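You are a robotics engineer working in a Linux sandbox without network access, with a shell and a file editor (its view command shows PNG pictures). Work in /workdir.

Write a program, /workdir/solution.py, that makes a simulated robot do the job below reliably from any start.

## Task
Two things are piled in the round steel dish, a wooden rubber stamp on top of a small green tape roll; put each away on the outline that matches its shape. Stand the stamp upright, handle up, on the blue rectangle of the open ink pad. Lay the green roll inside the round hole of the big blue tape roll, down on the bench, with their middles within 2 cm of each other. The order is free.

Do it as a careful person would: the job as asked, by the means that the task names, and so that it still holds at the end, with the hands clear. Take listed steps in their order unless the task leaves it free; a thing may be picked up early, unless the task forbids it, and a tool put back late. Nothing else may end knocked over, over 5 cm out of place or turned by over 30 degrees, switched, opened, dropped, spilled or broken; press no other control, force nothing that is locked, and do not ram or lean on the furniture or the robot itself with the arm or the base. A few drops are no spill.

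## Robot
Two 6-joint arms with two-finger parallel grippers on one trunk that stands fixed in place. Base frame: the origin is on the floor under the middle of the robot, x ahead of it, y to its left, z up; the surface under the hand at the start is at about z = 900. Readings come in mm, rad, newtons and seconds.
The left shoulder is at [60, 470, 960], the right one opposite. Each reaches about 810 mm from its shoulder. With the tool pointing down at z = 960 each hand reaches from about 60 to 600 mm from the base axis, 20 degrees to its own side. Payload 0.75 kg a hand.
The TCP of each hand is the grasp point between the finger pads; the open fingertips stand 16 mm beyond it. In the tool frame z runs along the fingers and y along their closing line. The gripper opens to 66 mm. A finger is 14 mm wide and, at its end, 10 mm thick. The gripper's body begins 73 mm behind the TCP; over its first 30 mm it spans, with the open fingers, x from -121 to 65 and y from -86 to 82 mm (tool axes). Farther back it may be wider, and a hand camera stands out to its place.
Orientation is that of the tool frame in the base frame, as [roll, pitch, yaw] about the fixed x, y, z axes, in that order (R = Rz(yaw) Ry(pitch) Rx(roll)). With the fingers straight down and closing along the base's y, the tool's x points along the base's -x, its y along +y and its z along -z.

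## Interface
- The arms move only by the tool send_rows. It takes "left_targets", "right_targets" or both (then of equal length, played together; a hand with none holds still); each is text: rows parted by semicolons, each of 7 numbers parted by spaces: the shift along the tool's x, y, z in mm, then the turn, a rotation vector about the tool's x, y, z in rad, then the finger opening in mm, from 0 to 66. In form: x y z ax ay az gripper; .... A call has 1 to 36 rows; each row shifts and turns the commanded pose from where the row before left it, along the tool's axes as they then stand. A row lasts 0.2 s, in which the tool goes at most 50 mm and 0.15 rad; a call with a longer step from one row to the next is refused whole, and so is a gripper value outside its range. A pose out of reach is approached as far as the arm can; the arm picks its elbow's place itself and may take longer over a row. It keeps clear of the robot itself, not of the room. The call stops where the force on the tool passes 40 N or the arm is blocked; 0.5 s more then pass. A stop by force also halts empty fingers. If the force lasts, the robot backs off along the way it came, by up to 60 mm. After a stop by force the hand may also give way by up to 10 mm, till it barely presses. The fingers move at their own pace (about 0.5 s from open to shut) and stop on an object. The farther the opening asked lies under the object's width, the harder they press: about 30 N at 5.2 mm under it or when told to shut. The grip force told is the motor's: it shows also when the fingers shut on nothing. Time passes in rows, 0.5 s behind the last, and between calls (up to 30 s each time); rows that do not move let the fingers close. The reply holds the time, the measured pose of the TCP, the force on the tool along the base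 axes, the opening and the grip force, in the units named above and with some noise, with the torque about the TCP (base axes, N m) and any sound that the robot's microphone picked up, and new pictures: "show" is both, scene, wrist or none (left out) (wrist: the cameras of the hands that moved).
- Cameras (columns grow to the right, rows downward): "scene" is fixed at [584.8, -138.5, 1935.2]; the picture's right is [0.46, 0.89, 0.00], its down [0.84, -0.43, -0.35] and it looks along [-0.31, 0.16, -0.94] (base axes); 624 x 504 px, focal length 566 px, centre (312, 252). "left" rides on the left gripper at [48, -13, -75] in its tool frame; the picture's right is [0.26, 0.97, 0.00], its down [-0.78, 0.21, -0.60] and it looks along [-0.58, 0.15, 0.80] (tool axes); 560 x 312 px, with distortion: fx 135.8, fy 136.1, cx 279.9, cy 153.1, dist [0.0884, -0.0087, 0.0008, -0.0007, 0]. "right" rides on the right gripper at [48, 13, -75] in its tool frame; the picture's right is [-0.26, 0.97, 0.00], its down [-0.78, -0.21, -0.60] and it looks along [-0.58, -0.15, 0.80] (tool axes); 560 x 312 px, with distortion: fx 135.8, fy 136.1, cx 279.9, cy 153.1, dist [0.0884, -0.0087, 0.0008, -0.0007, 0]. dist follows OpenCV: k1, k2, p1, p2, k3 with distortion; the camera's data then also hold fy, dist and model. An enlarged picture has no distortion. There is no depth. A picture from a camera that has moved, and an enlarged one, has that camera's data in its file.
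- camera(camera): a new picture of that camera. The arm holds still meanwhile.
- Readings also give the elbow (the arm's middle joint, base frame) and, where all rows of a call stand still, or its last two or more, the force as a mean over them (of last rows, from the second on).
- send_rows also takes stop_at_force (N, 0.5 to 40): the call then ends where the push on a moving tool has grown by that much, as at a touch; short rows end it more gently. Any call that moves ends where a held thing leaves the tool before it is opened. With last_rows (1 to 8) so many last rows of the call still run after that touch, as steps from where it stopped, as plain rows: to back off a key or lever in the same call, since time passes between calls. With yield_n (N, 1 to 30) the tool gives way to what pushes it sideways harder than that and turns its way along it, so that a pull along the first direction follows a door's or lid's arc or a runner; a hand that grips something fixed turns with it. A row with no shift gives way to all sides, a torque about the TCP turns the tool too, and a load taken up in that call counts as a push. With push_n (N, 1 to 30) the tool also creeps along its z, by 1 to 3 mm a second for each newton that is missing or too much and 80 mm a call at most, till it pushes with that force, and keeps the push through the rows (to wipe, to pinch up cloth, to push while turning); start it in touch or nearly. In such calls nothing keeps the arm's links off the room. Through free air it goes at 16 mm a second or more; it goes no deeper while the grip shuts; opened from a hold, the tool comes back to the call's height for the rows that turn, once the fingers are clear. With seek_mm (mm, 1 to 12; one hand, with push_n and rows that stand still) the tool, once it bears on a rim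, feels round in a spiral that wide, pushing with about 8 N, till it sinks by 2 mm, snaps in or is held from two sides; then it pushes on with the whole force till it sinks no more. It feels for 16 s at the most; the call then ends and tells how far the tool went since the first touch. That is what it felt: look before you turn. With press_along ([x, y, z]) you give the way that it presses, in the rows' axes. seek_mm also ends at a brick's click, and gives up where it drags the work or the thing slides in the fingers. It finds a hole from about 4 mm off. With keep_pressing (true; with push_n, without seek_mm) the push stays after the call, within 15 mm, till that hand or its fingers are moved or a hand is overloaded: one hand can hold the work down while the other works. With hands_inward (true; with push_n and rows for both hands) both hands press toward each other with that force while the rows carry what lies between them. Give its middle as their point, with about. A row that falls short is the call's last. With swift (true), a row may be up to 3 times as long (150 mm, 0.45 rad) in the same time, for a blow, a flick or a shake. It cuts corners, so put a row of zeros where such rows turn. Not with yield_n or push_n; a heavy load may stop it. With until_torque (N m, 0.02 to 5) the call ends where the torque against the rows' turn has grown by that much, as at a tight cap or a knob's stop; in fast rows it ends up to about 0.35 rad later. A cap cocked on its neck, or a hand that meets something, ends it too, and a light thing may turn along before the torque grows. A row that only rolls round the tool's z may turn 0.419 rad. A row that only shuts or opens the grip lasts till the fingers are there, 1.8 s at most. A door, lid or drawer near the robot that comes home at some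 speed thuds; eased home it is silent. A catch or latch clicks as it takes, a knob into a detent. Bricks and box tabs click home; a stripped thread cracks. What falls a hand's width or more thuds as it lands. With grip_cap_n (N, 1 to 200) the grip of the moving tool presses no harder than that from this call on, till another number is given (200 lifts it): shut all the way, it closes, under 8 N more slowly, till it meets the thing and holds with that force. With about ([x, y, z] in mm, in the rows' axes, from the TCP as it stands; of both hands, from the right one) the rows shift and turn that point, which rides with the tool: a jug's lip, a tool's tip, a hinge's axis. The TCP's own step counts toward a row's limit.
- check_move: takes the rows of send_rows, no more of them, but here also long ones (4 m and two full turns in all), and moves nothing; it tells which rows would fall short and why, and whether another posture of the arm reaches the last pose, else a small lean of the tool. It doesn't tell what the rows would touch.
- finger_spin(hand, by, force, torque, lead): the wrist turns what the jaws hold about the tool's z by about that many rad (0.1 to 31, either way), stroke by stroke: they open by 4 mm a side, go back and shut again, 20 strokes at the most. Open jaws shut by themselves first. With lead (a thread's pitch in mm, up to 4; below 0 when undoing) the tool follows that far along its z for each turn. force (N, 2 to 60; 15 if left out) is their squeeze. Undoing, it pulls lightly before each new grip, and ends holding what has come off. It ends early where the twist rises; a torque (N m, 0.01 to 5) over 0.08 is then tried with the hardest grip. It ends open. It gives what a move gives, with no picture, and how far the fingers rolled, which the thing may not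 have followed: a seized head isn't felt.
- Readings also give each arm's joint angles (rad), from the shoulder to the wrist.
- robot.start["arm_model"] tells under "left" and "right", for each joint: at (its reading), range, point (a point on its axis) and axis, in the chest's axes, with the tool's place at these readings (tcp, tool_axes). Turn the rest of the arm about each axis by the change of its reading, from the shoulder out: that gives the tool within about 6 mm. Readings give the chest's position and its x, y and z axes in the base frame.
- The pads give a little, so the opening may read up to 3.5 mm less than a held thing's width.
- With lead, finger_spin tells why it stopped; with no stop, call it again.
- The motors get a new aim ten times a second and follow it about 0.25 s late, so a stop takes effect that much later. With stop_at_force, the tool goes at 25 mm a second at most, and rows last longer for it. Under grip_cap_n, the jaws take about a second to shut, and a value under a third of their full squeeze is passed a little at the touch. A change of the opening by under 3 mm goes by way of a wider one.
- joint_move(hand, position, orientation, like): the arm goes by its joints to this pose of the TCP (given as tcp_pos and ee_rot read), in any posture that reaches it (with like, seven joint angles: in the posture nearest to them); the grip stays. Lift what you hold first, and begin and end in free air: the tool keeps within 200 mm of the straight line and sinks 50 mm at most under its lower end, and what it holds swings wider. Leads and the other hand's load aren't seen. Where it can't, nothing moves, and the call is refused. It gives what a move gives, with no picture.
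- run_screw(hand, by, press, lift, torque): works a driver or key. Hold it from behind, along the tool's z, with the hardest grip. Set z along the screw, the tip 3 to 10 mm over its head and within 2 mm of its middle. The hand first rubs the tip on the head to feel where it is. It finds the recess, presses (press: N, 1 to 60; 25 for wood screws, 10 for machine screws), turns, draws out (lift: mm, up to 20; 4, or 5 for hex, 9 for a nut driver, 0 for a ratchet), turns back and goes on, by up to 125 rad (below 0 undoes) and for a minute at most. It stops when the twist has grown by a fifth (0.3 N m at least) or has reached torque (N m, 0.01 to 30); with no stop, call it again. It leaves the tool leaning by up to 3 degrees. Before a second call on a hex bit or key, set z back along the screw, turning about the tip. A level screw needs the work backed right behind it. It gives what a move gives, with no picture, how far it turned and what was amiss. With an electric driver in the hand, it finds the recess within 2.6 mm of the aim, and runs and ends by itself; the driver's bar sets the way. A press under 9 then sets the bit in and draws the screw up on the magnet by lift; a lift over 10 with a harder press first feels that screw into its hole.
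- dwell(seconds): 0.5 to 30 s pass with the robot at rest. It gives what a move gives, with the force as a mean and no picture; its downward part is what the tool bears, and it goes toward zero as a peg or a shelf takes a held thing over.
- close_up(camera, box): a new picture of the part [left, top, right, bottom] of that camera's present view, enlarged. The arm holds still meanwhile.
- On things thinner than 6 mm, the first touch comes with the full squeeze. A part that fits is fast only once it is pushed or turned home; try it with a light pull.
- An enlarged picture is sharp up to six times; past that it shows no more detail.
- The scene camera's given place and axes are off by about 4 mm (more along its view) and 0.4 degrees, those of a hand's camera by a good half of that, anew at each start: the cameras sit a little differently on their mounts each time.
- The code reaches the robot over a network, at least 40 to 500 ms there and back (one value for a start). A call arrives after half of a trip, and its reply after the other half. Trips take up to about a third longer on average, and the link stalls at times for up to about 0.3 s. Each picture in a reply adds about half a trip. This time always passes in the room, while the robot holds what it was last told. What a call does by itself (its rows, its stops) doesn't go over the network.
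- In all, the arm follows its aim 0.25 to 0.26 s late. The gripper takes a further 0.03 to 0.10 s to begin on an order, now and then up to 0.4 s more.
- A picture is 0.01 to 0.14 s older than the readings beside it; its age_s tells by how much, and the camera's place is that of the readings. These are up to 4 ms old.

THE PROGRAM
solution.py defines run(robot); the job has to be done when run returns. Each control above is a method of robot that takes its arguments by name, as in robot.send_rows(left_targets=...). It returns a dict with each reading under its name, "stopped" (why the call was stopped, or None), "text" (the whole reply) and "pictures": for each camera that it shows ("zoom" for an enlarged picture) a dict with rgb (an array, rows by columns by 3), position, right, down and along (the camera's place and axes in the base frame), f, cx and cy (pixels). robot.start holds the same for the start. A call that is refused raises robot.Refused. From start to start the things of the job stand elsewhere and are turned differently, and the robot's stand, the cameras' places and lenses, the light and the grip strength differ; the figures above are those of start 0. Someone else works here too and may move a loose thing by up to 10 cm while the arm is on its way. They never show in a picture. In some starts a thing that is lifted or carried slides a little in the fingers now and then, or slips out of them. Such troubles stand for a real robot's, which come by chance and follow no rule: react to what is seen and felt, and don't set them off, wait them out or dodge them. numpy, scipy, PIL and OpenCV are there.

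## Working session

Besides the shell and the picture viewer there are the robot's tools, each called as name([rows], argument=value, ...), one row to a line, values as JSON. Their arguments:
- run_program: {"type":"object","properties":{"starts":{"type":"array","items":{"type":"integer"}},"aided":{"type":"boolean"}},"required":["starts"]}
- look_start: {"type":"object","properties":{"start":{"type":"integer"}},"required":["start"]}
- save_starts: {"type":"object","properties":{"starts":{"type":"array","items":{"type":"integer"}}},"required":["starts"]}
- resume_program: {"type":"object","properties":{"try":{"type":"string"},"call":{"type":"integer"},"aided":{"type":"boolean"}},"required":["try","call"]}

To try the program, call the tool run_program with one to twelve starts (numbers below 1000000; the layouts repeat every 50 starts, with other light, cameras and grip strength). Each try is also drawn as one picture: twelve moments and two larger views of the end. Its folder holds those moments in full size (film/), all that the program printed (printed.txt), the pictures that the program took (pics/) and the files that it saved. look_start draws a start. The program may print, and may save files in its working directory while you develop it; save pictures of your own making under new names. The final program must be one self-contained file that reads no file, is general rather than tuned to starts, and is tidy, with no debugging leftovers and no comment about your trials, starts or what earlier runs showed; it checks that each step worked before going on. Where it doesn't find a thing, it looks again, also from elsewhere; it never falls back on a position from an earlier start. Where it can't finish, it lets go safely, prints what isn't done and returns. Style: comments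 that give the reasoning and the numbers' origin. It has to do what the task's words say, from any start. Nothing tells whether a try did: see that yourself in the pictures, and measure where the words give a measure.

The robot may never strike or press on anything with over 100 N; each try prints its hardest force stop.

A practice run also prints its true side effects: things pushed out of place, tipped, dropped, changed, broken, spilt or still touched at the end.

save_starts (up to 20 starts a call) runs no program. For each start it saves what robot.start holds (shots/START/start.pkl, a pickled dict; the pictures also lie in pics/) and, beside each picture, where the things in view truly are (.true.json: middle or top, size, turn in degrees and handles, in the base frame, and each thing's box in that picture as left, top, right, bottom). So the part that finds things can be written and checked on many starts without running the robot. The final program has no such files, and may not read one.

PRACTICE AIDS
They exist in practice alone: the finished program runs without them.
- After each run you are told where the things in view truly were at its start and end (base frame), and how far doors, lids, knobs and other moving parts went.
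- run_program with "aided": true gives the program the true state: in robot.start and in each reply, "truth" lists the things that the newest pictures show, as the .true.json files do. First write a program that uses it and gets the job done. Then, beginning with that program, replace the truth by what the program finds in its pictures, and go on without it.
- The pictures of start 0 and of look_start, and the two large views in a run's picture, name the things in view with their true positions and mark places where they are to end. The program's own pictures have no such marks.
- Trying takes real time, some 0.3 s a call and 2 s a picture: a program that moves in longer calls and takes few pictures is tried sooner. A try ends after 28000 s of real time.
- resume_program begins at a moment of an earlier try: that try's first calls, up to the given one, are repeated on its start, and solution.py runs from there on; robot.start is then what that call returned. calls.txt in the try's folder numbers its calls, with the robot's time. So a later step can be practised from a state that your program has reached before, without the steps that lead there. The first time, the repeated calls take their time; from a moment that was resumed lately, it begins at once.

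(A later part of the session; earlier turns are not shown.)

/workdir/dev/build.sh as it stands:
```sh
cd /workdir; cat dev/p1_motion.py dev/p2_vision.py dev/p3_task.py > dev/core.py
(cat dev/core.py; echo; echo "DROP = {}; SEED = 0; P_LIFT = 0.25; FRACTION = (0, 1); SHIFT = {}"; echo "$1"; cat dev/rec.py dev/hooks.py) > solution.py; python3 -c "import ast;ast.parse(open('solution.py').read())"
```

```bash
cd /workdir; sh dev/build.sh "DROP={'stamp':1}; SEED=2; P_LIFT=0; FRACTION=(.65,1)"; cat dev/rec.py
```

```text
import pickle, builtins, traceback
np.set_printoptions(precision=1, suppress=True, linewidth=220)
_F = open('dev.txt', 'w')
def dbg(*a):
    builtins.print(*a, file=_F, flush=True)
class Rec:
    def __init__(s, r):
        s._r = r; s.start = r.start; s.Refused = r.Refused; s.log = [('start', {}, r.start)]
    def __getattr__(s, n):
        def f(**k):
            if n == 'send_rows': k = s.inject(k)
            o = getattr(s._r, n)(**k); s.log.append((n, k, o)); i = len(s.log) - 1
            if n == 'send_rows':
                for h in ('left', 'right'):
                    if h + '_targets' in k:
                        dbg(f'#{i}', h[0], 't', o['clock'], 'rows', k[h + '_targets'].count(';') + 1, 'p', o[h + '_tcp_pos'], 'F', np.int32(o[h + '_ft_force']), 'w', o[h + '_width'], o[h + '_gripper_force'], o['stopped'] or '', *[l for l in o['text'].split('\n') if not any(l.startswith(x) for x in ('clock', 'left_', 'right_', 'chest', 'left joints', 'right joints'))])
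            else:
                dbg(f'#{i}', n, k)
            for t in o.get('truth') or []:
                if t['name'] in WATCH and s.seen.get((t['name'], 'top' in t)) != (v := (t.get('centre', t.get('top')), t['yaw'], t.get('tilt'))):
                    s.seen[t['name'], 'top' in t] = v; dbg('      TRUE', t['name'], *v)
            return o
        return f
    seen = {}
    drops = None
    def inject(s, k):
        if s.drops is None:
            s.rng = np.random.default_rng(SEED + int(abs(s.start['left_tcp_pos'][0] * 1000 + s.start['right_tcp_pos'][1] * 37)))
            s.drops = {name: [(int(s.rng.random() > P_LIFT), s.rng.uniform(*FRACTION)) for _ in range(n)] for name, n in DROP.items()}; s.count = {'stamp': 0, 'green': 0}
        h = 'left' if 'left_targets' in k else 'right'
        rows = [r.split() for r in k[h + '_targets'].split(';')]; w = s.log[-1][2].get(h + '_width', 0)
        name = 'stamp' if float(rows[0][6]) == 0 and 8 < w < 36 else 'green' if float(rows[0][6]) == 45 and 6 < w < 22 else None
        if name and len(rows) >= 4 and s.drops.get(name):
            which, f = s.drops[name][0]
            if s.count[name] == which:
                s.drops[name].pop(0); s.count[name] = 0
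                first = int(f * len(rows))
                rows += [['0'] * 6 + [rows[0][6]] for _ in range(6)]; rows = rows[:36]
                for r in rows[first:first + 3]: r[6] = '56' if name == 'stamp' else '0.5'
                _DROPPED.append(f)
                dbg('   ** DROP', name, 'call', which, 'row', first, 'of', len(rows))
                return {**k, h + '_targets': '; '.join(' '.join(r) for r in rows)}
            s.count[name] += 1
        return k
WATCH = ('rubber stamp', 'insulating tape', 'steel sample dish', 'masking tape', 'ink pad')
_DROPPED = []
_run = run; _LOG = []
def run(robot):
    r = Rec(robot); _LOG[:] = [r.log]
    try: _run(r)
    except BaseException: dbg(traceback.format_exc()); raise
    finally: pickle.dump(r.log, open('log.pkl', 'wb'))
```

run_program(starts=[32,35,38,39], aided=true)

```text
start 32: the program ran to its end; ended at 862 s after 334 calls; force stops 0; side effects: cup tipped; cup was pushed out of place; picture: runs/017_start32/film.png
truly, at the start (base frame, mm): rubber stamp middle [325.0, -100.0, 965.0], turned -90.0 degrees; ink pad top [427.0, -394.0, 914.0], turned 16.0 degrees; insulating tape middle [325.0, -100.0, 916.0], turned -90.0 degrees; white front bench middle [590.0, 85.0, 885.0], turned -90.0 degrees; steel sample dish middle [325.0, -100.0, 925.0], turned -90.0 degrees; ink pad middle [417.0, -359.0, 908.0], turned 16.0 degrees; cup lid middle [560.0, -355.0, 1004.0], turned -85.0 degrees; masking tape middle [307.0, 191.0, 912.0], turned -90.0 degrees; kitchen scale tare button middle [544.0, 625.0, 919.0], slid to -0.0 (shut 0.0, open 2.0); plastic cup middle [560.0, -355.0, 953.0], turned -85.0 degrees; plastic cup middle [555.0, -450.0, 953.0], turned -65.0 degrees; top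 drawer middle [385.0, 587.0, 766.0], slid to 0.0 (shut 0.0, open 360.0); tester ram middle [730.0, 360.0, 1164.0], slid to 0.0 (shut 0.0, open 58.0)
truly, at the end (base frame, mm): rubber stamp middle [428.0, -393.0, 953.0], turned 16.0 degrees; ink pad top [427.0, -394.0, 914.0], turned 16.0 degrees; insulating tape middle [309.0, 187.0, 909.0], turned -91.0 degrees; white front bench middle [590.0, 85.0, 885.0], turned -90.0 degrees; ink pad middle [417.0, -359.0, 908.0], turned 16.0 degrees; masking tape middle [307.0, 191.0, 912.0], turned -90.0 degrees; plastic cup middle [568.0, -464.0, 953.0], turned -62.0 degrees; steel sample dish middle [325.0, -100.0, 925.0], turned -90.0 degrees
truly, parts that move: kitchen scale tare button slides from 0 (shut) to 2 (open) mm: -0 at the start, -0 to -0 on the way, -0 at the end; top drawer slides from 0 (shut) to 360 (open) mm: 0 at the start, 0 to 0 on the way, 0 at the end; tester ram slides from 0 (shut) to 58 (open) mm: 0 at the start, 0 to 0 on the way, 0 at the end; yellow reset key slides from 0 (shut) to 3 (open) mm: -0 at the start, -0 to -0 on the way, -0 at the end; blue find part key slides from 0 (shut) to 3 (open) mm: -0 at the start, -0 to -0 on the way, -0 at the end; black forward key slides from 0 (shut) to 3 (open) mm: -0 at the start, -0 to -0 on the way, -0 at the end; green belt on key slides from 0 (shut) to 3 (open) mm: -0 at the start, -0 to -0 on the way, -0 at the end; white back key slides from 0 (shut) to 3 (open) mm: -0 at the start, -0 to -0 on the way, -0 at the end
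Setback: what was held is no longer in the fingers.
Setback: the right arm fell short: stopped in row 11 (right hand): the held thing left the tool; the commanded pose is now the measured one.
Setback: the right arm fell short: stopped in row 9 (right hand): the held thing left the tool; the commanded pose is now the measured one.
Done: the stamp stands on the ink pad and the green roll lies in the blue roll.

start 35: the program ran to its end; ended at 306 s after 165 calls; force stops 4, the hardest at 40 N; side effects: cup tipped; cup was pushed out of place; picture: runs/017_start35/film.png
truly, at the start (base frame, mm): rubber stamp middle [388.0, -50.0, 965.0], turned -90.0 degrees; ink pad top [390.0, -282.0, 914.0], turned 101.0 degrees; insulating tape middle [388.0, -50.0, 916.0], turned -90.0 degrees; white front bench middle [590.0, 135.0, 885.0], turned -90.0 degrees; masking tape middle [274.0, 222.0, 912.0], turned -90.0 degrees; steel sample dish middle [388.0, -50.0, 925.0], turned -90.0 degrees; ink pad middle [354.0, -289.0, 908.0], turned 101.0 degrees; cup lid middle [560.0, -305.0, 1004.0], turned -85.0 degrees; plastic cup middle [560.0, -305.0, 953.0], turned -85.0 degrees; plastic cup middle [555.0, -400.0, 953.0], turned -65.0 degrees; plastic cup middle [613.0, 170.0, 953.0], turned -105.0 degrees; green belt on key middle [712.0, -150.0, 952.0], slid to -0.0 (shut 0.0, open 3.0); red belt off key middle [712.0, -200.0, 952.0], slid to -0.0 (shut 0.0, open 3.0)
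truly, at the end (base frame, mm): rubber stamp middle [390.0, -281.0, 953.0], turned -79.0 degrees; insulating tape middle [277.0, 221.0, 909.0], turned -82.0 degrees; white front bench middle [590.0, 135.0, 885.0], turned -90.0 degrees; ink pad middle [354.0, -289.0, 908.0], turned 101.0 degrees; masking tape middle [274.0, 222.0, 912.0], turned -90.0 degrees; plastic cup middle [554.0, -403.0, 953.0], turned -66.0 degrees; cup lid middle [569.0, -333.0, 939.0], turned -129.0 degrees; plastic cup middle [604.0, -370.0, 932.0], turned -129.0 degrees; green test key middle [630.0, 350.0, 947.0], slid to -0.0 (shut 0.0, open 3.0)
truly, parts that move: green belt on key slides from 0 (shut) to 3 (open) mm: -0 at the start, -0 to -0 on the way, -0 at the end; red belt off key slides from 0 (shut) to 3 (open) mm: -0 at the start, -0 to -0 on the way, -0 at the end; green test key slides from 0 (shut) to 3 (open) mm: -0 at the start, -0 to -0 on the way, -0 at the end; yellow reset key slides from 0 (shut) to 3 (open) mm: -0 at the start, -0 to -0 on the way, -0 at the end; blue find part key slides from 0 (shut) to 3 (open) mm: -0 at the start, -0 to -0 on the way, -0 at the end; black forward key slides from 0 (shut) to 3 (open) mm: -0 at the start, -0 to -0 on the way, -0 at the end; white back key slides from 0 (shut) to 3 (open) mm: -0 at the start, -0 to -0 on the way, -0 at the end; feed handwheel turns from 0 (shut) to 360 (open) degrees: -0 at the start, -0 to -0 on the way, -0 at the end
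Setback: what was held is no longer in the fingers.
Setback: the right arm fell short: stopped in row 2 (right hand): the force on the tool passed its limit at 40 N (the readings are from after the stop); the commanded pose is now the measured one.
Setback: the right arm fell short: stopped in row 3 (right hand): the force on the tool passed its limit at 40 N (the readings are from after the stop); the commanded pose is now the measured one.
Setback: the right arm fell short: stopped in row 3 (right hand): the force on the tool passed its limit at 40 N (the readings are from after the stop); the commanded pose is now the measured one.
Setback: the right arm fell short: stopped in row 3 (right hand): the force on the tool passed its limit at 40 N (the readings are from after the stop); the commanded pose is now the measured one.
Done: the stamp stands on the ink pad and the green roll lies in the blue roll.

start 38: the program ran to its end; ended at 243 s after 135 calls; force stops 0; side effects: none; picture: runs/017_start38/film.png
truly, at the start (base frame, mm): rubber stamp middle [399.0, -50.0, 965.0], turned -90.0 degrees; ink pad top [379.0, -262.0, 914.0], turned -11.0 degrees; insulating tape middle [399.0, -50.0, 916.0], turned -90.0 degrees; white front bench middle [590.0, 135.0, 885.0], turned -90.0 degrees; ink pad middle [386.0, -226.0, 908.0], turned -11.0 degrees; steel sample dish middle [399.0, -50.0, 925.0], turned -90.0 degrees; cup lid middle [560.0, -305.0, 1004.0], turned -85.0 degrees; plastic cup middle [560.0, -305.0, 953.0], turned -85.0 degrees; plastic cup middle [555.0, -400.0, 953.0], turned -65.0 degrees; masking tape middle [424.0, 183.0, 912.0], turned -90.0 degrees; kitchen scale tare button middle [544.0, 675.0, 919.0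], slid to -0.0 (shut 0.0, open 2.0); green test key middle [630.0, 350.0, 947.0], slid to -0.0 (shut 0.0, open 3.0); tester ram middle [730.0, 410.0, 1164.0], slid to 0.0 (shut 0.0, open 58.0)
truly, at the end (base frame, mm): rubber stamp middle [381.0, -255.0, 953.0], turned -12.0 degrees; ink pad top [378.0, -255.0, 914.0], turned -12.0 degrees; insulating tape middle [424.0, 184.0, 909.0], turned -31.0 degrees; white front bench middle [590.0, 135.0, 885.0], turned -90.0 degrees; ink pad middle [386.0, -219.0, 908.0], turned -12.0 degrees; plastic cup middle [555.0, -400.0, 953.0], turned -65.0 degrees; cup lid middle [560.0, -305.0, 1004.0], turned -85.0 degrees; masking tape middle [424.0, 183.0, 912.0], turned -90.0 degrees; plastic cup middle [560.0, -305.0, 953.0], turned -85.0 degrees; kitchen scale tare button middle [544.0, 675.0, 919.0], slid to -0.0 (shut 0.0, open 2.0); green test key middle [630.0, 350.0, 947.0], slid to -0.0 (shut 0.0, open 3.0)
truly, parts that move: kitchen scale tare button slides from 0 (shut) to 2 (open) mm: -0 at the start, -0 to -0 on the way, -0 at the end; green test key slides from 0 (shut) to 3 (open) mm: -0 at the start, -0 to -0 on the way, -0 at the end; tester ram slides from 0 (shut) to 58 (open) mm: 0 at the start, 0 to 0 on the way, 0 at the end; yellow reset key slides from 0 (shut) to 3 (open) mm: -0 at the start, -0 to -0 on the way, -0 at the end; blue find part key slides from 0 (shut) to 3 (open) mm: -0 at the start, -0 to -0 on the way, -0 at the end; green belt on key slides from 0 (shut) to 3 (open) mm: -0 at the start, -0 to -0 on the way, -0 at the end; black forward key slides from 0 (shut) to 3 (open) mm: -0 at the start, -0 to -0 on the way, -0 at the end; red belt off key slides from 0 (shut) to 3 (open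) mm: -0 at the start, -0 to -0 on the way, -0 at the end
Setback: what was held is no longer in the fingers.
Done: the stamp stands on the ink pad and the green roll lies in the blue roll.

start 39: the program ran to its end; ended at 326 s after 168 calls; force stops 0; side effects: none; picture: runs/017_start39/film.png
truly, at the start (base frame, mm): rubber stamp middle [426.0, 0.0, 965.0], turned -90.0 degrees; ink pad top [460.0, -232.0, 914.0], turned 31.0 degrees; insulating tape middle [426.0, 0.0, 916.0], turned -90.0 degrees; white front bench middle [690.0, 185.0, 885.0], turned -90.0 degrees; masking tape middle [385.0, 238.0, 912.0], turned -90.0 degrees; steel sample dish middle [426.0, 0.0, 925.0], turned -90.0 degrees; ink pad middle [441.0, -201.0, 908.0], turned 31.0 degrees; cup lid middle [660.0, -255.0, 1004.0], turned -85.0 degrees; plastic cup middle [651.0, 220.0, 953.0], turned -105.0 degrees
truly, at the end (base frame, mm): rubber stamp middle [461.0, -230.0, 953.0], turned 30.0 degrees; insulating tape middle [387.0, 238.0, 909.0], turned -43.0 degrees; white front bench middle [690.0, 185.0, 885.0], turned -90.0 degrees; masking tape middle [385.0, 238.0, 912.0], turned -90.0 degrees; ink pad middle [443.0, -199.0, 908.0], turned 30.0 degrees
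truly, parts that move: yellow reset key slides from 0 (shut) to 3 (open) mm: -0 at the start, -0 to -0 on the way, -0 at the end; blue find part key slides from 0 (shut) to 3 (open) mm: -0 at the start, -0 to -0 on the way, -0 at the end; green belt on key slides from 0 (shut) to 3 (open) mm: -0 at the start, -0 to -0 on the way, -0 at the end; black forward key slides from 0 (shut) to 3 (open) mm: -0 at the start, -0 to -0 on the way, -0 at the end; red belt off key slides from 0 (shut) to 3 (open) mm: -0 at the start, -0 to -0 on the way, -0 at the end; white back key slides from 0 (shut) to 3 (open) mm: -0 at the start, -0 to -0 on the way, -0 at the end; feed handwheel turns from 0 (shut) to 360 (open) degrees: -0 at the start, -0 to -0 on the way, -0 at the end; red emergency stop button slides from 0 (shut) to 6 (open) mm: 0 at the start, 0 to 0 on the way, 0 at the end
Setback: what was held is no longer in the fingers.
Done: the stamp stands on the ink pad and the green roll lies in the blue roll.
```

```bash
cd /workdir; dev/s runs/017_start35 "stopped|follow stamp" | head -70; echo; dev/s runs/017_start32 "stopped" | head -90
```

```text
grep: /workdir/runs/runs/017_start35/dev.txt: No such file or directory
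grep: /workdir/runs/runs/017_start32/dev.txt: No such file or directory
```

View /workdir/runs/017_start35/film.png

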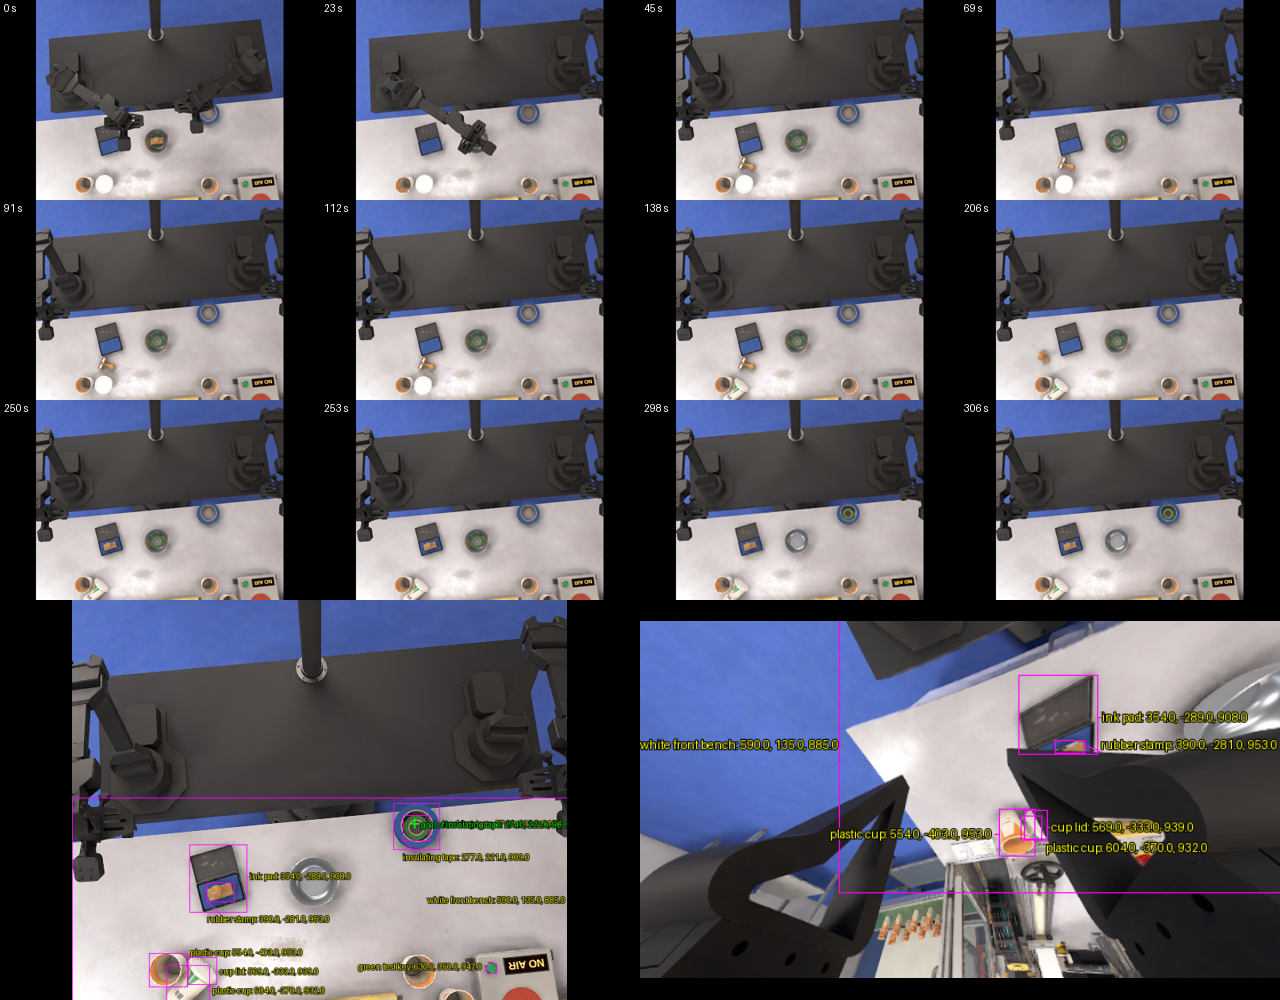

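```bash
cd /workdir; dev/s 017_start35 "stopped" | head -60; echo; dev/s 017_start32 "stopped" | head -90
```

```text
 T sample dish [388, -50, 925] -90 0
 T stamp [388, -50, 965] -90 0
 T tape [388, -50, 916] -90 0
locate stamp p [395.1 -51.3 914.8] yaw 90 tip 0.1 ax 150 s 0.98
plan right h63 lean 9 toward 51 nose 51 -> [396. -283.7 912.8] ink pad
creep 0.7
 T stamp [388, -49, 1019] -90 0
 ** DROP stamp call 1 row 10 of 19
 T stamp [483, -299, 916] -28 89
 !! place what was held is no longer in the fingers
locate stamp p [470.2 -336.3 918.9] yaw 152 tip 87.9 ax 62 s 0.76
plan right h63 lean 10 toward -112 nose 68 -> [420. -425. 900.] upright
locate stamp p [470.3 -336.5 918.4] yaw 152 tip 88.4 ax 62 s 0.77
plan right h63 lean 10 toward -112 nose 68 -> [420. -425. 900.] upright
locate stamp p [470.3 -336.3 919. ] yaw 152 tip 88 ax 62 s 0.75
plan right h63 lean 10 toward -112 nose 68 -> [420. -425. 900.] upright
locate stamp p [470.1 -336.3 918.5] yaw 152 tip 87.9 ax 62 s 0.76
plan right h63 lean 10 toward -112 nose 68 -> [420. -425. 900.] upright
locate stamp p [470.3 -336.7 917.2] yaw 152 tip 88.1 ax 62 s 0.78
plan right h63 lean 10 toward -112 nose 68 -> [420. -425. 900.] upright
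creep -4.5
 T stamp [428, -416, 939] -163 1
creep 5.2
 T stamp [430, -416, 939] -163 0
locate stamp p [435.7 -419.3 892.3] yaw 16 tip 0.4 ax 175 s 0.98
plan right h63 lean 5 toward 8 nose 8 -> [396.1 -283.7 912.8] ink pad
creep 0.9
 T stamp [390, -281, 953] -79 0
creep 2
locate green roll p [395.7 -50.9 915.5] yaw -1 tip 0.1 ax -170 s 1.00
plan left h9 lean 23 toward -57 nose -57 -> [282.9 221.6 901.5] blue roll
creep 1.5
 T tape [275, 220, 910] -82 1
creep -0.8

 T sample dish [325, -100, 925] -90 0
 T stamp [325, -100, 965] -90 0
 T tape [325, -100, 916] -90 0
locate stamp p [331.3 -103.6 894.9] yaw 90 tip 0.5 ax -163 s 0.96
plan right h63 lean 5 toward 53 nose 53 -> [435.7 -390.1 912.6] ink pad
plan right h63 lean 5 toward 54 nose 54 -> [435.7 -390.1 912.6] ink pad
creep 1.2
 T stamp [327, -102, 1019] -89 0
 ** DROP stamp call 1 row 13 of 22
 T stamp [451, -220, 916] 129 89
 !! place what was held is no longer in the fingers
locate stamp p [428.8 -241.4 918.5] yaw 129 tip 88.6 ax 39 s 0.72
plan right h63 lean 5 toward -138 nose 42 -> [425. -525. 900.] upright
creep -2.5
 T stamp [493, -248, 916] -180 89
locate stamp p [484.1 -204.3 911.2] yaw 5 tip 93.7 ax -85 s 0.71
plan right h63 lean 25 toward 92 nose -88 -> [400. -210. 900.] upright
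 T stamp [582, -271, 916] 178 89
plan right h63 lean 30 toward 85 nose -95 -> [400. -210. 900.] upright
creep -7.8
 T stamp [583, -274, 916] 178 89
locate stamp p [593.9 -230. 915.7] yaw -2 tip 90.8 ax -92 s 0.70
plan right h63 lean 30 toward 84 nose -96 -> [450. -185. 900.] upright
creep -7.7
 T stamp [445, -183, 941] 28 12
creep -8.6
 T stamp [449, -190, 939] 28 0
locate stamp p [458.2 -189.4 890.6] yaw 28 tip 0.8 ax -162 s 0.98
plan right h63 lean 5 toward 35 nose 35 -> [435.7 -390.1 912.6] ink pad
creep 0.5
 T stamp [427, -393, 953] 16 0
creep 2.7
 T stamp [428, -393, 953] 16 0
locate green roll p [333.3 -100.3 909.4] yaw 90 tip 13.3 ax 73 s 0.89
plan left h9 lean 27 toward -74 nose -74 -> [316.8 194.2 901.3] blue roll
creep 1.1
 T tape [310, 187, 911] -89 4
creep -3.2
```

```bash
cd /workdir; dev/v 017_start32 1 2000 | grep -n "" | sed -n 45,150p | cut -c1-170
```

```text
45: > survey stamp scene [ 501 -203 915]:0.52/49 [ 620 -506 935]:0.26/57
46: > survey stamp right [ 484 -204 911]:0.71/94 [ 642 -520 920]:0.54/54 [ 642 -518 920]:0.55/54
47: > survey stamp scene [ 502 -204 913]:0.49/51 [ 619 -507 935]:0.25/57
48: > survey stamp right [ 488 -216 904]:0.56/86 [605 204 949]:0.39/110 [636 14 923]:0.22/60 [ 649 -251 921]:0.32/56
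49: > survey stamp scene [ 501 -204 913]:0.56/49 [ 620 -505 936]:0.26/57
50: > survey stamp right [ 489 -207 912]:0.54/89 [681 369 923]:0.36/69 [671 230 930]:0.42/77 [585 146 948]:0.39/108 [665 224 933]:0.43/77
51: > survey stamp scene [ 501 -203 915]:0.53/49 [ 615 -510 937]:0.27/58 [ 620 -506 935]:0.26/57
52: > survey stamp right [ 489 -205 911]:0.69/90 [ 648 -246 935]:0.37/53
53: > survey stamp scene [ 501 -203 915]:0.52/49 [ 584 -502 917]:0.32/24
54: > survey stamp left [589 113 953]:0.45/107 [689 191 946]:0.53/105 [600 105 948]:0.46/109
55: > survey stamp scene [ 501 -203 915]:0.53/49 [ 620 -506 935]:0.26/57
56: > survey stamp left [ 475 -188 915]:0.32/86 [ 568 -500 942]:0.53/90 [681 232 950]:0.33/108 [ 477 -189 914]:0.34/86 [710 179 935]:0.30/59
57: > survey stamp scene [ 501 -203 914]:0.56/49 [ 619 -507 935]:0.25/58
58: > survey stamp left [682 180 950]:0.51/110 [736 367 924]:0.38/53 [679 181 948]:0.52/110
59: > survey stamp scene [ 501 -203 915]:0.55/49 [ 619 -507 935]:0.26/58
60: > locate stamp p [ 484.1 -204.3 911.2] yaw 5 tip 93.7 ax -85 E [-0.3 -0. 0.6] s 0.71
61: > plan right h63 lean 25 toward 92 nose -88 -> [ 400. -210. 900.] upright
62: > follow stamp p [ 487.7 -205.2 918.8] yaw 2 tip 93.1 ax -88 E [ 0.1 -0.1 0.7] s 0.72
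63: TRUE rubber stamp [521, -255, 916] 179 89
64: > follow stamp p [ 508.8 -211.4 914.2] yaw 2 tip 93.3 ax -88 E [ 0.7 -0. 1.4] s 0.64
65: TRUE rubber stamp [582, -271, 916] 178 89
66: > follow stamp p [ 583.3 -226.7 919.7] yaw 1 tip 94.3 ax -89 E [ 1.1 -0.9 0.7] s 0.64
67: > plan right h63 lean 30 toward 85 nose -95 -> [ 400. -210. 900.] upright
68: > follow stamp p [ 582.5 -225.5 921.5] yaw -1 tip 94 ax -91 E [ 1.3 -1.3 -0.4] s 0.69
69: > follow stamp p [ 582.9 -230.1 916.5] yaw -1 tip 91.8 ax -91 E [-1. -1.7 -0.1] s 0.76
70: > follow stamp p [ 583.1 -230.5 917.2] yaw -0 tip 91.7 ax -90 E [-1.3 -1.7 0. ] s 0.81
71: > creep -7.8
72: TRUE rubber stamp [583, -274, 916] 178 89
73: !! attempt the right arm fell short: stopped in row 9 (right hand): the held thing left the tool; the commanded pose is now the measured one
74: > survey ink pad scene [ 435 -390 912]:0.96/1
75: > locate ink pad p [ 435.7 -390.1 912.5] yaw 16 tip 1.1 ax -135 s 0.96
76: > survey stamp scene [ 583 -267 911]:0.60/0 [ 573 -521 915]:0.28/28
77: > survey stamp right [ 586 -229 914]:0.62/91 [ 588 -484 965]:0.50/43
78: > survey stamp scene [ 583 -267 911]:0.60/0 [ 610 -531 935]:0.38/58
79: > survey stamp right [ 575 -230 921]:0.41/88 [747 356 921]:0.35/71 [646 15 944]:0.24/75 [ 578 -228 919]:0.48/87
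80: > survey stamp scene [ 593 -229 917]:0.68/91 [ 624 -516 936]:0.26/58
81: > survey stamp right [ 595 -236 919]:0.53/87 [597 150 948]:0.37/108 [673 222 935]:0.40/76 [679 232 932]:0.47/78
82: > survey stamp scene [ 593 -229 915]:0.70/91 [ 573 -521 915]:0.29/28
83: > survey stamp right [ 577 -222 910]:0.63/91 [ 675 -243 919]:0.27/53 [ 668 -120 921]:0.15/47
84: > survey stamp scene [ 583 -267 912]:0.60/0 [ 570 -520 918]:0.26/28
85: > survey stamp left [721 192 934]:0.54/52 [605 102 946]:0.46/109 [597 104 948]:0.43/107
86: > survey stamp scene [ 583 -267 912]:0.60/0 [ 573 -521 915]:0.30/28
87: > survey stamp left [ 597 -543 934]:0.43/57 [ 568 -212 921]:0.39/92
88: > survey stamp scene [ 583 -267 911]:0.59/0 [ 624 -516 936]:0.25/58
89: > survey stamp left [681 182 948]:0.57/109 [682 181 950]:0.51/109 [712 378 936]:0.39/49
90: > survey stamp scene [ 583 -267 912]:0.59/0 [ 573 -521 915]:0.28/28
91: > locate stamp p [ 593.9 -230. 915.7] yaw -2 tip 90.8 ax -92 s 0.70
92: > plan right h63 lean 30 toward 84 nose -96 -> [ 450. -185. 900.] upright
93: > follow stamp p [ 580.7 -232.7 917.3] yaw 1 tip 92.4 ax -89 E [-0.8 -1.2 1. ] s 0.71
94: > follow stamp p [ 583.7 -232.4 917.9] yaw 0 tip 92.5 ax -90 E [-0.6 -2.1 0.7] s 0.78
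95: > creep -7.7
96: TRUE rubber stamp [586, -276, 1034] 178 88
97: > see_load handle [-8.3 -1. 11.7] axis [-50.5 6.1 -26.3]
98: TRUE rubber stamp [449, -192, 1009] 0 23
99: > see_load handle [-4.9 -0.4 10.8] axis [-55.1 13.5 -7.8]
100: TRUE rubber stamp [444, -182, 957] 27 12
101: > see_load handle [-5. -0.3 10.1] axis [-54.9 13.6 -8.9]
102: TRUE rubber stamp [445, -183, 941] 28 12
103: > creep -8.6
104: TRUE rubber stamp [449, -190, 939] 28 0
105: > attempt stamp
106: > survey ink pad scene [ 435 -390 912]:0.96/1
107: > locate ink pad p [ 435.7 -390.1 912.6] yaw 16 tip 1.1 ax -136 s 0.96
108: > survey stamp scene [ 458 -189 890]:0.98/1
109: > locate stamp p [ 458.2 -189.4 890.6] yaw 28 tip 0.8 ax -162 s 0.98
110: > plan right h63 lean 5 toward 35 nose 35 -> [ 435.7 -390.1 912.6] ink pad
111: > follow stamp p [ 449.7 -192.6 895.9] yaw 29 tip 0.1 ax -15 E [-0.7 -1.9 -0.6] s 0.83
112: > follow stamp p [ 450.8 -193.6 894.6] yaw 30 tip 0.2 ax 49 E [-0.8 -2.2 -0.3] s 0.86
113: > creep 0.5
114: TRUE rubber stamp [448, -192, 1021] 28 1
115: > see_load handle [ 0.5 -0.8 -9.3] axis [ -6.1 -1.9 -56.9]
116: TRUE rubber stamp [429, -391, 1022] 15 2
117: > see_load handle [ 0.2 -1. -10.3] axis [ -6.3 -2.3 -56.9]
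118: > follow ink pad p [ 424.8 -390.1 910.7] yaw 17 tip 0.2 ax 33 E [ 0.8 -0.5 -0.2] s 0.96
119: TRUE rubber stamp [424, -387, 977] 16 2
120: > see_load handle [-0.4 -1.2 -9.7] axis [ -7.3 -2.8 -56.8]
121: > follow ink pad p [ 426.6 -393.7 910.8] yaw 17 tip 0.2 ax 35 E [-0.4 -1.4 0.1] s 0.93
122: TRUE rubber stamp [426, -393, 980] 16 2
123: > see_load handle [-0.9 -1.3 -9.4] axis [ -7.6 -2.8 -56.7]
124: > follow ink pad p [ 426.9 -393.7 911.2] yaw 17 tip 0.2 ax 32 E [-0.5 -1.3 0.3] s 0.94
125: TRUE rubber stamp [427, -393, 953] 16 0
126: > creep 2.7
127: TRUE rubber stamp [428, -393, 953] 16 0
128: > attempt stamp
129: > survey ink pad scene [ 435 -390 912]:0.85/1
130: > is_home stamp True
131: > survey blue roll scene [316 194 901]:1.00/0
132: > locate blue roll p [316.8 194.2 901.3] yaw 2 tip 0.1 ax -99 s 1.00
133: > survey green roll scene [ 333 -100 909]:0.89/13
134: > locate green roll p [ 333.3 -100.3 909.4] yaw 90 tip 13.3 ax 73 s 0.89
135: > plan left h9 lean 27 toward -74 nose -74 -> [316.8 194.2 901.3] blue roll
136: > follow green roll p [325.5 -95.9 909.6] yaw -0 tip 0.1 ax -76 E [-1.7 -0.5 0. ] s 0.88
137: > follow green roll p [327.9 -92.1 907. ] yaw -2 tip 0.4 ax -94 E [-0.2 -1.3 0.3] s 0.78
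138: > follow green roll p [328.4 -92.1 906.8] yaw -1 tip 0.4 ax -98 E [-0.3 -1.3 0.6] s 0.75
139: > creep 1.1
140: TRUE insulating tape [326, -96, 975] -89 1
141: > see_load handle [0.6 0.7 9.3] axis [-26.5 2.5 -50.7]
142: TRUE insulating tape [309, 216, 993] -90 4
143: > see_load handle [ 0.8 1.1 10.6] axis [-24.9 1.3 -51.6]
144: > follow blue roll p [307.7 195.6 899.5] yaw 4 tip 0.1 ax -1 E [ 0.2 -0.9 -0.3] s 0.95
145: TRUE insulating tape [308, 191, 950] -89 2
146: > see_load handle [1. 0.9 9.5] axis [-25.7 2.1 -51.2]
147: > follow blue roll p [308.4 194.9 899. ] yaw 4 tip 0.1 ax 53 E [ 0.1 -1.1 0.4] s 0.99
148: TRUE insulating tape [310, 187, 911] -89 4
149: > creep -3.2
150: TRUE insulating tape [309, 187, 909] -91 0
```

```bash
cd /workdir; sh dev/build.sh ""
```

```text
(no output)
```

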